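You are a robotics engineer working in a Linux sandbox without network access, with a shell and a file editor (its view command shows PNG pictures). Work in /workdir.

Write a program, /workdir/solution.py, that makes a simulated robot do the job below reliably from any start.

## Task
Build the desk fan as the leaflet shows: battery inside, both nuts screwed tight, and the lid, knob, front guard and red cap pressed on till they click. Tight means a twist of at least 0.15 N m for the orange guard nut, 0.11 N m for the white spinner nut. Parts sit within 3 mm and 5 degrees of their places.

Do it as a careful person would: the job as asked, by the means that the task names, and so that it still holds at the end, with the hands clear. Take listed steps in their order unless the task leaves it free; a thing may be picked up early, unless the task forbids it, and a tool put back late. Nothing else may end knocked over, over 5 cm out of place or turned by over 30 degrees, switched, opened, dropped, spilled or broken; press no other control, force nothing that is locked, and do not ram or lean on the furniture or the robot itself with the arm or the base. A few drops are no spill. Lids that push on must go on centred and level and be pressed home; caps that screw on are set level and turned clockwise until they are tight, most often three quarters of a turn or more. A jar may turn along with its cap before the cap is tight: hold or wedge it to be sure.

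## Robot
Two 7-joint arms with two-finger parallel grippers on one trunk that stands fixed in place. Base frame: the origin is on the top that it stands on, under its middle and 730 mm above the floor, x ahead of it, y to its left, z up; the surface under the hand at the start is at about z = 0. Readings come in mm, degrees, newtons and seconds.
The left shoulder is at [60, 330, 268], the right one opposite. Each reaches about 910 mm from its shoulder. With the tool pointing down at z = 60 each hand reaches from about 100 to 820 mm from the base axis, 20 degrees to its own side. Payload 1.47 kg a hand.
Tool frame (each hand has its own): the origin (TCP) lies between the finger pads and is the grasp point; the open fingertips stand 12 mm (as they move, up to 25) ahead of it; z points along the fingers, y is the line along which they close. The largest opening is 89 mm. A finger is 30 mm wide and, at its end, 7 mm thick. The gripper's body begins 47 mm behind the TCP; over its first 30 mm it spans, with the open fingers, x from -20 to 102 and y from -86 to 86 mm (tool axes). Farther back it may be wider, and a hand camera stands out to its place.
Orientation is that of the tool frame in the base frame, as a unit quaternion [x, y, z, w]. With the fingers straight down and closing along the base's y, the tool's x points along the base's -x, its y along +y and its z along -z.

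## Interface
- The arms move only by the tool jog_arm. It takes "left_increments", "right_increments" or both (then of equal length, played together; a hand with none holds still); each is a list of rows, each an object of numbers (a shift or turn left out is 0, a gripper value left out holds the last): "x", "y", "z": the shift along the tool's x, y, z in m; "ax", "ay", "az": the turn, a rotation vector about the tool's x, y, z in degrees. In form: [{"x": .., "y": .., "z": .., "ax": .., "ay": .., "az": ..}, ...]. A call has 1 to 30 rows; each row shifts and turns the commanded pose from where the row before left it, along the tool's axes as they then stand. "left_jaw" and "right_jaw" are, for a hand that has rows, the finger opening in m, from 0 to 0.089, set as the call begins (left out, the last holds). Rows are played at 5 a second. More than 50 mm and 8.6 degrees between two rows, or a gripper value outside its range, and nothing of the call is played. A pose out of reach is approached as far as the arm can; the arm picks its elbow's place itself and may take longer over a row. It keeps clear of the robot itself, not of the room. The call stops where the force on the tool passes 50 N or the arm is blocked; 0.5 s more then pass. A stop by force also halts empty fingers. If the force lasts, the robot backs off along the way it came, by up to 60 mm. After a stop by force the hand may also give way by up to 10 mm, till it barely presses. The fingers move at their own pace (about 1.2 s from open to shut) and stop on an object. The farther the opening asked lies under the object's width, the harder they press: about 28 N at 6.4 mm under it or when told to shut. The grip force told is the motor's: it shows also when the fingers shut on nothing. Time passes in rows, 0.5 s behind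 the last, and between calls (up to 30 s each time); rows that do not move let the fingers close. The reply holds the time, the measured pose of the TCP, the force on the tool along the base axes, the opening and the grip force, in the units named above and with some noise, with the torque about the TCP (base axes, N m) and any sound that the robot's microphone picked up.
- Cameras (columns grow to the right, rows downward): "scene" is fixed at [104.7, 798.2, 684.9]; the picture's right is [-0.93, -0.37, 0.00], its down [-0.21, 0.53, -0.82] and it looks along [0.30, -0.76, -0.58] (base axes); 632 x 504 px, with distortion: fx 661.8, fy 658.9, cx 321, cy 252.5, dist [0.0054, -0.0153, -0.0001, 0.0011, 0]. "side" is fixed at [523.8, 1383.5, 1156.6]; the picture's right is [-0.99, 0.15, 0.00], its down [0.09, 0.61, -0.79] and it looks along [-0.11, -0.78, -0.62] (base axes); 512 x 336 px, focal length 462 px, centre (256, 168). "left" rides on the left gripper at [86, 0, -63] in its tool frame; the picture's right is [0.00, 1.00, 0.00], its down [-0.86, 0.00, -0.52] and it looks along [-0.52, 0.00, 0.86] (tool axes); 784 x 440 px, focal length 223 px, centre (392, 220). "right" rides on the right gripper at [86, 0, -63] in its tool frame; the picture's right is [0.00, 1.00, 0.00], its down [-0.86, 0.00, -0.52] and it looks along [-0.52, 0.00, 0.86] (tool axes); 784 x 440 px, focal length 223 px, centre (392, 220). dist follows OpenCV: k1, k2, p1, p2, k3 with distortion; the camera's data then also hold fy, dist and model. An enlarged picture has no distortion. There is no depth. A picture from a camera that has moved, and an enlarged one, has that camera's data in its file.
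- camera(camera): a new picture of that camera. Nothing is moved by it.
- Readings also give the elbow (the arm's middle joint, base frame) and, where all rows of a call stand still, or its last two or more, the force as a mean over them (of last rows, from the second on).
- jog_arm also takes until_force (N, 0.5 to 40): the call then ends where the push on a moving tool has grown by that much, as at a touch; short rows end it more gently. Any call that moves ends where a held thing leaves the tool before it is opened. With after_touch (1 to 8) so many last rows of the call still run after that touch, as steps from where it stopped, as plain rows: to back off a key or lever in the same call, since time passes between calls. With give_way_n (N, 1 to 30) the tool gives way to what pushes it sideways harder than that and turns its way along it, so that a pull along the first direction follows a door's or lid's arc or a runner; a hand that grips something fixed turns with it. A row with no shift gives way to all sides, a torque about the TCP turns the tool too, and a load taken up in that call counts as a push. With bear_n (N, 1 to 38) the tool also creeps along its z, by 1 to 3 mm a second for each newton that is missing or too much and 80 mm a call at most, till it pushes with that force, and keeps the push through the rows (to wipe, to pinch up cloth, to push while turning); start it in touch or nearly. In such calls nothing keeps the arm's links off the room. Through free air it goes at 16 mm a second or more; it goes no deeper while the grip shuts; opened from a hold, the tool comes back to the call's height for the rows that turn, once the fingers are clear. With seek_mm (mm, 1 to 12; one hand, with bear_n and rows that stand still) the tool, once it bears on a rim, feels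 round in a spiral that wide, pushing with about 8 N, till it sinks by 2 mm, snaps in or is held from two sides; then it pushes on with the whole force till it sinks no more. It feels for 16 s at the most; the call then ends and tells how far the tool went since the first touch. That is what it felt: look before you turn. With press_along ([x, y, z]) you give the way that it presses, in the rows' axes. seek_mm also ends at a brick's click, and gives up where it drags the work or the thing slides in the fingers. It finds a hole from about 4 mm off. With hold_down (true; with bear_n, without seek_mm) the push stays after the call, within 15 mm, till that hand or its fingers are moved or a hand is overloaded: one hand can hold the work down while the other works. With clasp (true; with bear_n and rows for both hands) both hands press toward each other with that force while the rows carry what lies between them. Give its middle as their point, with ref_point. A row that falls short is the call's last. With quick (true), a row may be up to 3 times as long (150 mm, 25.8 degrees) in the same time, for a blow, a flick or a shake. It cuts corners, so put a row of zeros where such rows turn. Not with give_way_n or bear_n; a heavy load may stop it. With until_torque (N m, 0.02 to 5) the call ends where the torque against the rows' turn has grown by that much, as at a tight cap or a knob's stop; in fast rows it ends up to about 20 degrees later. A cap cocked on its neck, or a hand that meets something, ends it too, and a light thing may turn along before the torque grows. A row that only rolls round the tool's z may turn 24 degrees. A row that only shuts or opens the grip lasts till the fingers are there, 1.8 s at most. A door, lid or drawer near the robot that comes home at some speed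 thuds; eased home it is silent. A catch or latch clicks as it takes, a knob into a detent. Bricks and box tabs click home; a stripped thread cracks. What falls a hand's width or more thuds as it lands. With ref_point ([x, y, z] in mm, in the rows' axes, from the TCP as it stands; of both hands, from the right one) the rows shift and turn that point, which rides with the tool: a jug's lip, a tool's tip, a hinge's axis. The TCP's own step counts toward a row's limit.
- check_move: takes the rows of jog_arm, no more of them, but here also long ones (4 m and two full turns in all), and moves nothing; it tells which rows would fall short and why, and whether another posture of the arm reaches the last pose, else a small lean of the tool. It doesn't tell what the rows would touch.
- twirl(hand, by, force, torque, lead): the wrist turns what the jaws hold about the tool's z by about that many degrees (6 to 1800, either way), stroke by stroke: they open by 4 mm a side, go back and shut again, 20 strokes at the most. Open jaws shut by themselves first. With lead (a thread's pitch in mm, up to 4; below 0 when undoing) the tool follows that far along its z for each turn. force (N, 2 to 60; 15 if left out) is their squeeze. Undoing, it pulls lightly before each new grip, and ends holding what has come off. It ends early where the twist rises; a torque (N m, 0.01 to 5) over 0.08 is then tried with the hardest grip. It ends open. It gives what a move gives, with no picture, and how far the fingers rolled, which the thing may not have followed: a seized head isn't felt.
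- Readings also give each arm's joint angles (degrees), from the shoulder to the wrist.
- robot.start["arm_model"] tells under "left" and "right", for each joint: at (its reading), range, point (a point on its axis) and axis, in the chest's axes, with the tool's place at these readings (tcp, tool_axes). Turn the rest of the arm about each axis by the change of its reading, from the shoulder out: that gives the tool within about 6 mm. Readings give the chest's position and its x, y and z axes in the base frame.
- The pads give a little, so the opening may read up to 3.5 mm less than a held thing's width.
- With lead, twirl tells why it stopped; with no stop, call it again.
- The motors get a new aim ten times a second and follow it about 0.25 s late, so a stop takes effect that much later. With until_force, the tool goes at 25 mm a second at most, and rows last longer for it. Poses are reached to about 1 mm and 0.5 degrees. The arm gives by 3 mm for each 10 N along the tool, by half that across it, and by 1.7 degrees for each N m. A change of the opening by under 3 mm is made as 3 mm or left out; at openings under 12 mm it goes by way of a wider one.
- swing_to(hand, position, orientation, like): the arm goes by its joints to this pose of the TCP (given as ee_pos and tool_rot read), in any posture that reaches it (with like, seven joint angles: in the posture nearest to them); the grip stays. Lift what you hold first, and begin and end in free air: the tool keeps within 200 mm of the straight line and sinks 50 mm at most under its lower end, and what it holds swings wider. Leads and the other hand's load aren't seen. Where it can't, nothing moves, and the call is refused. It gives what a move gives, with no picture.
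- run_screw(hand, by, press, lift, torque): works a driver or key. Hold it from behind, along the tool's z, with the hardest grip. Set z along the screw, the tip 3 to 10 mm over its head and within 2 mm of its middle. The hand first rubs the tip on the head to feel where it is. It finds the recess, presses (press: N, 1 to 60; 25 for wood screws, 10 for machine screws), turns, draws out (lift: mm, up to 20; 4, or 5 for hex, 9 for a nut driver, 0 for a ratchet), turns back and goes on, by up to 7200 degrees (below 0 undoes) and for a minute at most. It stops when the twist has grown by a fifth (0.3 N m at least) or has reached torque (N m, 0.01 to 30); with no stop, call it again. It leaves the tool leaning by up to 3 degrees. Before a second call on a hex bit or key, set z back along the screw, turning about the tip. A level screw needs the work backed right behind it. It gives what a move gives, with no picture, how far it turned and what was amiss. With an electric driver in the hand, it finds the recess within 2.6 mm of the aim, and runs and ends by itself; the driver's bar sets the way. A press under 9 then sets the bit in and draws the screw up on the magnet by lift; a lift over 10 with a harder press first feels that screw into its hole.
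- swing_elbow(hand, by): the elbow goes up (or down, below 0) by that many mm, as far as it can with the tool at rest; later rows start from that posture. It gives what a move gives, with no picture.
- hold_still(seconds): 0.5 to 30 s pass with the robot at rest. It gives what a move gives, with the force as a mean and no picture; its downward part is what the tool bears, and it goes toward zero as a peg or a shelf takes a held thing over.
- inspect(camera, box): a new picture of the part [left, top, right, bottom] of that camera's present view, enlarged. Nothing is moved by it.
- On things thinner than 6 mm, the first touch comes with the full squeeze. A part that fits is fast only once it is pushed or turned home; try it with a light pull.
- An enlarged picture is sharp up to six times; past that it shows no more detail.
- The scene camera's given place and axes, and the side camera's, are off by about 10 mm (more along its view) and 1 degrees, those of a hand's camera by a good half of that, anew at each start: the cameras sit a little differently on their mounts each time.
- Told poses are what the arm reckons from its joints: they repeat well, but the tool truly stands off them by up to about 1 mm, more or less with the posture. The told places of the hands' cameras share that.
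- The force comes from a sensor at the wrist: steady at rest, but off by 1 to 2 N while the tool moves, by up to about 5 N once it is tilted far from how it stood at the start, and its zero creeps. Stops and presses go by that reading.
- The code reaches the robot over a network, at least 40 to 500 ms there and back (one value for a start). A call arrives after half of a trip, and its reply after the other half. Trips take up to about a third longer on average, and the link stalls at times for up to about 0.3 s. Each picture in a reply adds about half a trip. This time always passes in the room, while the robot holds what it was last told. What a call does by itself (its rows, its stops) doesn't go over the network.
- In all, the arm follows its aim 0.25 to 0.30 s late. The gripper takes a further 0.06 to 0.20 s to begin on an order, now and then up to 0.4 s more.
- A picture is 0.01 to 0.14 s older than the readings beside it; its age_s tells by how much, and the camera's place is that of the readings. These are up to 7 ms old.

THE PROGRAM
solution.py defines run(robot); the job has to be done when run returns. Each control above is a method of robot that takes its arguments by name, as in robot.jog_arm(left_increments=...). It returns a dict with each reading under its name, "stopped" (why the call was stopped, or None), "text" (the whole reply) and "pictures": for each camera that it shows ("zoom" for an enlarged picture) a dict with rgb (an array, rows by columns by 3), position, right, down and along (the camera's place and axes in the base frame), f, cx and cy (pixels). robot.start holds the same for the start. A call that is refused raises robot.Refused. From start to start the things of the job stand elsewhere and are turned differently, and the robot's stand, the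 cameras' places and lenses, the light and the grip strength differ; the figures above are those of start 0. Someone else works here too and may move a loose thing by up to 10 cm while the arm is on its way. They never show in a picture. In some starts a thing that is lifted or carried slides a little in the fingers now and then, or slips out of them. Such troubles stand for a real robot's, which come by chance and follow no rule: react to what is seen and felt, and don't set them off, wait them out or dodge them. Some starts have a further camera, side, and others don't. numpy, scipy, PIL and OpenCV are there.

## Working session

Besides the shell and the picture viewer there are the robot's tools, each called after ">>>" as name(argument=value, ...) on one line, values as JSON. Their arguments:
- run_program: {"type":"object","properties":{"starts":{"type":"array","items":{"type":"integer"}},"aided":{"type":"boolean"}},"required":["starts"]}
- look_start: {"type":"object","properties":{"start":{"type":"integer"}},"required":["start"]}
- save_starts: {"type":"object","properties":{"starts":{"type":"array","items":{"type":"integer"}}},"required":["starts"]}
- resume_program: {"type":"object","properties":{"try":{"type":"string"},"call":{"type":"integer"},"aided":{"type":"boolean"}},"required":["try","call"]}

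Start 0 reads:
clock: 0.0
left_ee_pos: [391.0, 20.9, 352.5]
left_tool_rot: [0.0, 1.0, 0.0, 0.001]
left_wrist_force: [0.0, 0.0, 0.0]
left_torque: [0.0, 0.0, 0.0]
left_grip_width: 88.7
left_grip_force: 0.1
left_joint angles: [41.7, -4.9, 1.3, 102.0, 0.0, 82.9, -137.0]
left_elbow: [79.9, 310.9, 564.0]
right_ee_pos: [444.4, -333.4, 273.2]
right_tool_rot: [0.0, 1.0, 0.0, 0.0]
right_wrist_force: [0.0, 0.0, 0.0]
right_torque: [0.0, 0.0, 0.0]
right_grip_width: 88.7
right_grip_force: 0.0
right_joint angles: [68.0, -35.9, -54.8, 126.0, -29.3, 78.3, -154.4]
right_elbow: [44.9, -482.8, 523.0]
chest position: [0.0, -0.1, 267.9]
chest axes: [[1.0, 0.0, 0.0], [0.0, 1.0, 0.0], [0.0, 0.0, 1.0]]
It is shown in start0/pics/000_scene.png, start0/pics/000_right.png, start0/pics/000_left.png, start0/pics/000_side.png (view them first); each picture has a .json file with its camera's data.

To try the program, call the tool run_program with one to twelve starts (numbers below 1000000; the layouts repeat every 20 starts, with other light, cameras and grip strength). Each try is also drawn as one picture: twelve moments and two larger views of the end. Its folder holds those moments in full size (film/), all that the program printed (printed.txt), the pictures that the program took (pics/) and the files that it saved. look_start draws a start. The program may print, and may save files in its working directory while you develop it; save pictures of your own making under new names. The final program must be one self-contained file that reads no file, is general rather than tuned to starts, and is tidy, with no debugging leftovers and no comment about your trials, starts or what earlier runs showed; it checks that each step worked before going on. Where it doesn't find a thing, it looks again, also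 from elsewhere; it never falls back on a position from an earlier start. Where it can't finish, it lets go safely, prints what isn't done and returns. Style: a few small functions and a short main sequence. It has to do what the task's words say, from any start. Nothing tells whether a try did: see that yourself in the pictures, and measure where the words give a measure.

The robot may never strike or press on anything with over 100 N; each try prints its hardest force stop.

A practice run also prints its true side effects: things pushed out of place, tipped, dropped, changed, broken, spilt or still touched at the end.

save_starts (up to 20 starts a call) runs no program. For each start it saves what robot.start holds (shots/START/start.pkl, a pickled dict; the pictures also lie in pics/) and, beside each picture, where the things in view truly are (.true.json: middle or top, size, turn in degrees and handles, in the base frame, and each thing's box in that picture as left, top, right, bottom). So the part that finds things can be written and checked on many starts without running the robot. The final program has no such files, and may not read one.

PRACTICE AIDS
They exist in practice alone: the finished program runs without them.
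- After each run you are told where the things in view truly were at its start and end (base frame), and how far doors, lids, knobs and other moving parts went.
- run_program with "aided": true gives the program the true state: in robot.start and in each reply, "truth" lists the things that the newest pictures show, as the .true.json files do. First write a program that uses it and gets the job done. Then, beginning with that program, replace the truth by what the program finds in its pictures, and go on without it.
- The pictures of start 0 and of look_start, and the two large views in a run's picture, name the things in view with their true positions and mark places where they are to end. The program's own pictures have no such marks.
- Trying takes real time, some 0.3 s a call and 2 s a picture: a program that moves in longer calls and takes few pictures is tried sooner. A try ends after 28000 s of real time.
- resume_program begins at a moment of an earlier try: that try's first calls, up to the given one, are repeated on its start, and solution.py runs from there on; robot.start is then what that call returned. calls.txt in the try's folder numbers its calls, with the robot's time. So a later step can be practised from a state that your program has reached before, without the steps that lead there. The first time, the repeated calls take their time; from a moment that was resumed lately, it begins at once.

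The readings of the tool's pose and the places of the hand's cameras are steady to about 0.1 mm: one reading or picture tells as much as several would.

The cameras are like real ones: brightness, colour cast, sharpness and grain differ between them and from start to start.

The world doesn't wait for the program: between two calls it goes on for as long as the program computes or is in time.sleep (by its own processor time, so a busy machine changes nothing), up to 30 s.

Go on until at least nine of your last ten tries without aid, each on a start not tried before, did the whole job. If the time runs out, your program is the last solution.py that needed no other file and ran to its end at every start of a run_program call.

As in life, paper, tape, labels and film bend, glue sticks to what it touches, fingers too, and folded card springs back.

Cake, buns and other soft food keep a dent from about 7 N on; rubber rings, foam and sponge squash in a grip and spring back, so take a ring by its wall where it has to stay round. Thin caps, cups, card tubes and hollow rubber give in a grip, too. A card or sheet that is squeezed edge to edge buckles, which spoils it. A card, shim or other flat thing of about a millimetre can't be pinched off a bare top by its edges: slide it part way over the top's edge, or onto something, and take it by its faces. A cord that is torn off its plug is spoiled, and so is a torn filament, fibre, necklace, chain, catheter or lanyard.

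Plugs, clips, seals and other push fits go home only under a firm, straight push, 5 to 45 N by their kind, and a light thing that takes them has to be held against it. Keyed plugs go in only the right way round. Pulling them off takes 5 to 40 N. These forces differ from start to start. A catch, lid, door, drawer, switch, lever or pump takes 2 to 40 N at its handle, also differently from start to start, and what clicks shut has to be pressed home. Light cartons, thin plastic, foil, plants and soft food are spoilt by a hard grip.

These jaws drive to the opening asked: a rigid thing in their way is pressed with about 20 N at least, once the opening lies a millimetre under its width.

```bash
cd /workdir; ls -laR . | head -50; cat start0/pics/*.json | head -200; nproc; free -g; python3 -V
```

```text
.:
total 16
drwxr-xr-x  4 agent agent 4096 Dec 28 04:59 .
drwxr-xr-x 22 root  root  4096 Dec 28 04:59 ..
drwxr-xr-x  2 agent agent 4096 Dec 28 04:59 pics
drwxr-xr-x  3 agent agent 4096 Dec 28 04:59 start0

./pics:
total 8
drwxr-xr-x 2 agent agent 4096 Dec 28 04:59 .
drwxr-xr-x 4 agent agent 4096 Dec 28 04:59 ..

./start0:
total 12
drwxr-xr-x 3 agent agent 4096 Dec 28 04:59 .
drwxr-xr-x 4 agent agent 4096 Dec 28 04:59 ..
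drwxr-xr-x 2 agent agent 4096 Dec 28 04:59 pics

./start0/pics:
total 1696
drwxr-xr-x 2 agent agent   4096 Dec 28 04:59 .
drwxr-xr-x 3 agent agent   4096 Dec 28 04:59 ..
-rw-r--r-- 1 agent agent    191 Jan  1  1970 000_left.json
-rw-r--r-- 1 agent agent 554530 Jan  1  1970 000_left.png
-rw-r--r-- 1 agent agent    193 Jan  1  1970 000_right.json
-rw-r--r-- 1 agent agent 436670 Jan  1  1970 000_right.png
-rw-r--r-- 1 agent agent    273 Jan  1  1970 000_scene.json
-rw-r--r-- 1 agent agent 447447 Jan  1  1970 000_scene.png
-rw-r--r-- 1 agent agent    197 Jan  1  1970 000_side.json
-rw-r--r-- 1 agent agent 264778 Jan  1  1970 000_side.png
{"position": [306.0, 21.6, 416.1], "right": [-0.0008, 1.0, 0.0012], "down": [0.8555, 0.0001, 0.5179], "along": [0.5179, 0.0015, -0.8555], "f": 222.8, "cx": 392.0, "cy": 220.0, "age_s": 0.051}{"position": [357.8, -334.4, 335.9], "right": [0.0002, 1.0, 0.0005], "down": [0.8565, -0.0004, 0.5162], "along": [0.5162, 0.0003, -0.8565], "f": 222.8, "cx": 392.0, "cy": 220.0, "age_s": 0.026}{"position": [104.7, 798.2, 684.9], "right": [-0.9283, -0.3718, 0.0], "down": [-0.2139, 0.534, -0.818], "along": [0.3041, -0.7593, -0.5753], "f": 661.8, "cx": 321.0, "cy": 252.5, "fy": 658.9, "dist": [0.0054, -0.0153, -0.0001, 0.0011, 0], "model": "radial", "age_s": 0.091}{"position": [523.8, 1383.5, 1156.6], "right": [-0.9894, 0.1453, 0.0], "down": [0.0897, 0.6109, -0.7866], "along": [-0.1143, -0.7783, -0.6175], "f": 461.6, "cx": 256.0, "cy": 168.0, "age_s": 0.074}2
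               total        used        free      shared  buff/cache   available
Mem:               3           0           3           0           0           3
Swap:              0           0           0
Python 3.13.15
```

View /workdir/start0/pics/000_scene.png

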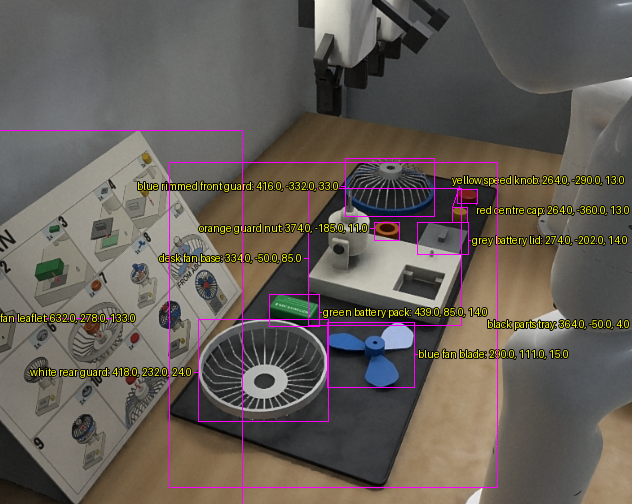

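View /workdir/start0/pics/000_right.png

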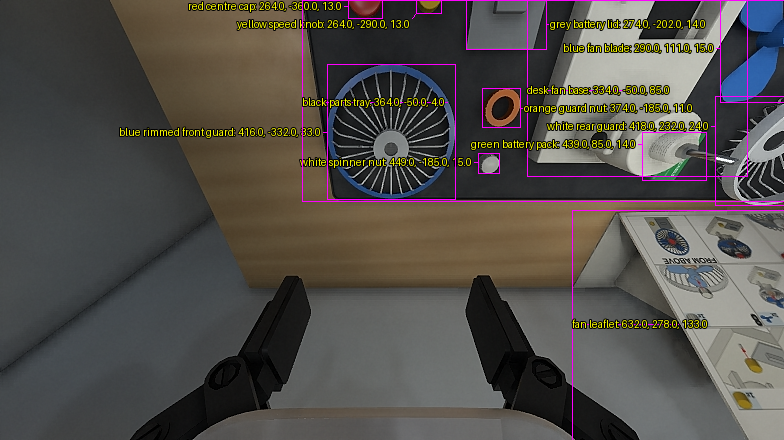

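View /workdir/start0/pics/000_left.png

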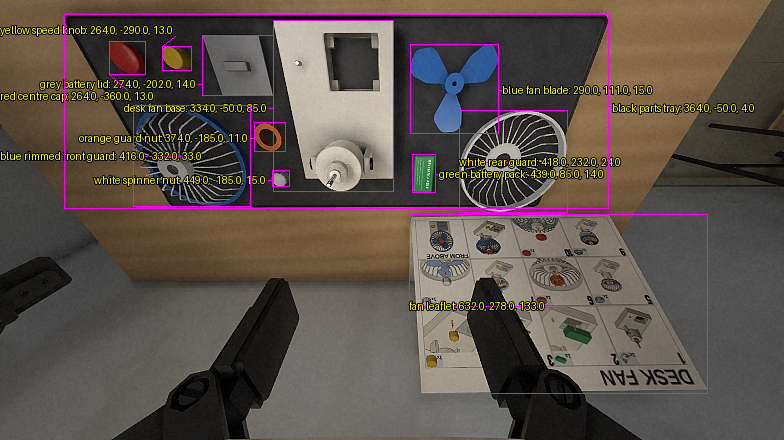

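View /workdir/start0/pics/000_side.png

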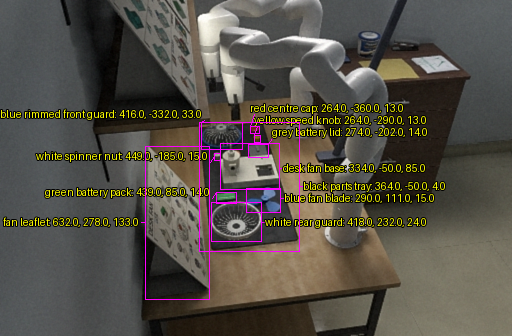

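>>> save_starts(starts=[0,1,2,3,4,5,6,7,8,9,10,11,12,13,14,15,16,17,18,19])

```text
shots/0: start.pkl, pics/000_scene.true.json, pics/000_right.true.json, pics/000_left.true.json, pics/000_side.true.json
shots/1: start.pkl, pics/000_scene.true.json, pics/000_right.true.json, pics/000_left.true.json, pics/000_side.true.json
shots/2: start.pkl, pics/000_scene.true.json, pics/000_right.true.json, pics/000_left.true.json, pics/000_side.true.json
shots/3: start.pkl, pics/000_scene.true.json, pics/000_right.true.json, pics/000_left.true.json, pics/000_side.true.json
shots/4: start.pkl, pics/000_scene.true.json, pics/000_right.true.json, pics/000_left.true.json, pics/000_side.true.json
shots/5: start.pkl, pics/000_scene.true.json, pics/000_right.true.json, pics/000_left.true.json, pics/000_side.true.json
shots/6: start.pkl, pics/000_scene.true.json, pics/000_right.true.json, pics/000_left.true.json, pics/000_side.true.json
shots/7: start.pkl, pics/000_scene.true.json, pics/000_right.true.json, pics/000_left.true.json, pics/000_side.true.json
shots/8: start.pkl, pics/000_scene.true.json, pics/000_right.true.json, pics/000_left.true.json, pics/000_side.true.json
shots/9: start.pkl, pics/000_scene.true.json, pics/000_right.true.json, pics/000_left.true.json, pics/000_side.true.json
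shots/10: start.pkl, pics/000_scene.true.json, pics/000_right.true.json, pics/000_left.true.json, pics/000_side.true.json
shots/11: start.pkl, pics/000_scene.true.json, pics/000_right.true.json, pics/000_left.true.json, pics/000_side.true.json
shots/12: start.pkl, pics/000_scene.true.json, pics/000_right.true.json, pics/000_left.true.json, pics/000_side.true.json
shots/13: start.pkl, pics/000_scene.true.json, pics/000_right.true.json, pics/000_left.true.json, pics/000_side.true.json
shots/14: start.pkl, pics/000_scene.true.json, pics/000_right.true.json, pics/000_left.true.json, pics/000_side.true.json
shots/15: start.pkl, pics/000_scene.true.json, pics/000_right.true.json, pics/000_left.true.json, pics/000_side.true.json
shots/16: start.pkl, pics/000_scene.true.json, pics/000_right.true.json, pics/000_left.true.json, pics/000_side.true.json
shots/17: start.pkl, pics/000_scene.true.json, pics/000_right.true.json, pics/000_left.true.json, pics/000_side.true.json
shots/18: start.pkl, pics/000_scene.true.json, pics/000_right.true.json, pics/000_left.true.json, pics/000_side.true.json
shots/19: start.pkl, pics/000_scene.true.json, pics/000_right.true.json, pics/000_left.true.json, pics/000_side.true.json
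```

```bash
cd /workdir; ls shots/0 shots/0/pics; cat shots/0/pics/000_left.true.json; echo; python3 -c "
import pickle
d=pickle.load(open('shots/0/start.pkl','rb'))
for k,v in d.items():
    if k=='pictures':
        for c,p in v.items(): print(c,{a:(b if a!='rgb' else b.shape) for a,b in p.items()})
    else: print(k,':',v)
"; pip list 2>/dev/null
```

```text
shots/0:
pics
start.pkl

shots/0/pics:
000_left.json
000_left.png
000_left.true.json
000_right.json
000_right.png
000_right.true.json
000_scene.json
000_scene.png
000_scene.true.json
000_side.json
000_side.png
000_side.true.json
{"time_s": 0.0, "things": [{"name": "desk fan base", "centre": [334.0, -50.0, 85.0], "size": [156.0, 215.0, 162.0], "yaw": -90.0, "tilt": 0, "foot_top_z": [4.0, 166.0], "box": [273, 20, 393, 191]}, {"name": "green battery pack", "centre": [439.0, 85.0, 14.0], "size": [70.0, 37.0, 19.0], "yaw": 0.0, "tilt": 0, "foot_top_z": [4.0, 23.0], "box": [412, 154, 435, 192]}, {"name": "white rear guard", "centre": [418.0, 232.0, 24.0], "size": [173.0, 173.0, 40.0], "yaw": -90.0, "tilt": 0, "foot_top_z": [4.0, 44.0], "box": [459, 110, 567, 212]}, {"name": "blue fan blade", "centre": [290.0, 111.0, 15.0], "size": [120.0, 131.0, 22.0], "yaw": -120.0, "tilt": 0, "foot_top_z": [4.0, 26.0], "box": [410, 44, 498, 133]}, {"name": "grey battery lid", "centre": [274.0, -202.0, 14.0], "size": [80.0, 74.0, 19.0], "yaw": -90.0, "tilt": 0, "foot_top_z": [4.0, 23.0], "box": [202, 35, 273, 95]}, {"name": "yellow speed knob", "centre": [264.0, -290.0, 13.0], "size": [27.0, 27.0, 17.0], "yaw": -90.0, "tilt": 0, "foot_top_z": [4.0, 21.0], "box": [162, 46, 191, 70]}, {"name": "orange guard nut", "centre": [374.0, -185.0, 11.0], "size": [44.0, 44.0, 14.0], "yaw": -90.0, "tilt": 0, "foot_top_z": [4.0, 18.0], "box": [254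, 122, 285, 151]}, {"name": "white spinner nut", "centre": [449.0, -185.0, 15.0], "size": [26.0, 26.0, 21.0], "yaw": -90.0, "tilt": 0, "foot_top_z": [4.0, 25.0], "box": [272, 170, 289, 186]}, {"name": "blue rimmed front guard", "centre": [416.0, -332.0, 33.0], "size": [180.0, 180.0, 57.0], "yaw": -90.0, "tilt": 0, "foot_top_z": [4.0, 61.0], "box": [133, 105, 250, 206]}, {"name": "red centre cap", "centre": [264.0, -360.0, 13.0], "size": [38.0, 38.0, 18.0], "yaw": -90.0, "tilt": 0, "foot_top_z": [4.0, 22.0], "box": [109, 41, 145, 74]}, {"name": "black parts tray", "centre": [364.0, -50.0, 4.0], "size": [760.0, 300.0, 8.0], "yaw": -90.0, "tilt": 0, "foot_top_z": [0.0, 8.0], "box": [64, 14, 608, 208]}, {"name": "fan leaflet", "centre": [632.0, 278.0, 133.0], "size": [420.0, 193.0, 265.0], "yaw": -89.0, "tilt": 0, "foot_top_z": [0.0, 265.0], "box": [409, 214, 707, 393]}]}
stopped : None
text : clock: 0.0
left_ee_pos: [391.0, 20.9, 352.5]
left_tool_rot: [0.0, 1.0, 0.0, 0.001]
left_wrist_force: [0.0, 0.0, 0.0]
left_torque: [0.0, 0.0, 0.0]
left_grip_width: 88.7
left_grip_force: 0.1
left_joint angles: [41.7, -4.9, 1.3, 102.0, 0.0, 82.9, -137.0]
left_elbow: [79.9, 310.9, 564.0]
right_ee_pos: [444.4, -333.4, 273.2]
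right_tool_rot: [0.0, 1.0, 0.0, 0.0]
right_wrist_force: [0.0, 0.0, 0.0]
right_torque: [0.0, 0.0, 0.0]
right_grip_width: 88.7
right_grip_force: 0.0
right_joint angles: [68.0, -35.9, -54.8, 126.0, -29.3, 78.3, -154.4]
right_elbow: [44.9, -482.8, 523.0]
chest position: [0.0, -0.1, 267.9]
chest axes: [[1.0, 0.0, 0.0], [0.0, 1.0, 0.0], [0.0, 0.0, 1.0]]
clock : 0.0
left_ee_pos : [391.0, 20.9, 352.5]
left_tool_rot : [0.0, 1.0, 0.0, 0.001]
left_wrist_force : [0.0, 0.0, 0.0]
left_torque : [0.0, 0.0, 0.0]
left_grip_width : 88.7
left_grip_force : 0.1
left_joint angles : [41.7, -4.9, 1.3, 102.0, 0.0, 82.9, -137.0]
left_elbow : [79.9, 310.9, 564.0]
right_ee_pos : [444.4, -333.4, 273.2]
right_tool_rot : [0.0, 1.0, 0.0, 0.0]
right_wrist_force : [0.0, 0.0, 0.0]
right_torque : [0.0, 0.0, 0.0]
right_grip_width : 88.7
right_grip_force : 0.0
right_joint angles : [68.0, -35.9, -54.8, 126.0, -29.3, 78.3, -154.4]
right_elbow : [44.9, -482.8, 523.0]
chest position : [0.0, -0.1, 267.9]
chest axes : [[1.0, 0.0, 0.0], [0.0, 1.0, 0.0], [0.0, 0.0, 1.0]]
scene {'position': array([104.7, 798.2, 684.9]), 'right': array([-0.9283, -0.3718,  0.    ]), 'down': array([-0.2139,  0.534 , -0.818 ]), 'along': array([ 0.3041, -0.7593, -0.5753]), 'f': 661.8, 'cx': 321.0, 'cy': 252.5, 'fy': 658.9, 'dist': array([ 0.0054, -0.0153, -0.0001,  0.0011,  0.    ]), 'model': 'radial', 'age_s': 0.091, 'rgb': (504, 632, 3)}
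right {'position': array([ 357.8, -334.4,  335.9]), 'right': array([2.e-04, 1.e+00, 5.e-04]), 'down': array([ 8.565e-01, -4.000e-04,  5.162e-01]), 'along': array([ 5.162e-01,  3.000e-04, -8.565e-01]), 'f': 222.8, 'cx': 392.0, 'cy': 220.0, 'age_s': 0.026, 'rgb': (440, 784, 3)}
left {'position': array([306. ,  21.6, 416.1]), 'right': array([-8.0e-04,  1.0e+00,  1.2e-03]), 'down': array([8.555e-01, 1.000e-04, 5.179e-01]), 'along': array([ 0.5179,  0.0015, -0.8555]), 'f': 222.8, 'cx': 392.0, 'cy': 220.0, 'age_s': 0.051, 'rgb': (440, 784, 3)}
side {'position': array([ 523.8, 1383.5, 1156.6]), 'right': array([-0.9894,  0.1453,  0.    ]), 'down': array([ 0.0897,  0.6109, -0.7866]), 'along': array([-0.1143, -0.7783, -0.6175]), 'f': 461.6, 'cx': 256.0, 'cy': 168.0, 'age_s': 0.074, 'rgb': (336, 512, 3)}
arm_model : {'left': {'at': [41.72, -4.91, 1.29, 101.97, -0.01, 82.87, -136.96], 'range': [[-175.0, 175.0], [-116.0, 118.0], [-175.0, 175.0], [-3.0, 181.0], [-175.0, 175.0], [-95.0, 178.0], [-175.0, 175.0]], 'point': [[60.0, 330.0, 0.0], [60.0, 330.0, 0.0], [41.3, 346.7, 292.0], [79.5, 311.0, 296.5], [335.0, 72.7, 331.3], [335.0, 72.7, 331.3], [390.8, 20.9, 234.3]], 'axis': [[0.0, 0.0, -1.0], [0.6654, 0.7464, 0.0], [0.0639, -0.057, -0.9963], [0.682, 0.7314, 0.0019], [-0.726, 0.6766, 0.1229], [0.682, 0.7314, 0.002], [-0.0023, -0.0007, 1.0]], 'slides': [False, False, False, False, False, False, False], 'tcp': [391.2, 21.0, 84.6], 'tool_axes': [[-1.0, -0.0007, -0.0023], [-0.0007, 1.0, 0.0007], [0.0023, 0.0007, -1.0]]}, 'right': {'at': [67.99, -35.93, -54.75, 126.01, -29.31, 78.33, -154.39], 'range': [[-175.0, 175.0], [-116.0, 118.0], [-175.0, 175.0], [-3.0, 181.0], [-175.0, 175.0], [-95.0, 178.0], [-175.0, 175.0]], 'point': [[60.0, -330.0, 0.0], [60.0, -330.0, 0.0], [-4.4, -489.4, 237.3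], [44.5, -482.7, 255.1], [375.8, -366.3, 252.0], [375.8, -366.3, 252.0], [444.4, -333.5, 155.0]], 'axis': [[0.0, 0.0, 1.0], [-0.9271, 0.3748, 0.0], [-0.2199, -0.544, 0.8097], [-0.2872, 0.8294, 0.4792], [0.8834, 0.4227, -0.2021], [-0.4317, 0.902, -0.0003], [0.0002, -0.0002, -1.0]], 'slides': [False, False, False, False, False, False, False], 'tcp': [444.4, -333.5, 5.2], 'tool_axes': [[-1.0, 0.0006, -0.0002], [0.0006, 1.0, -0.0002], [0.0002, -0.0002, -1.0]]}}
```

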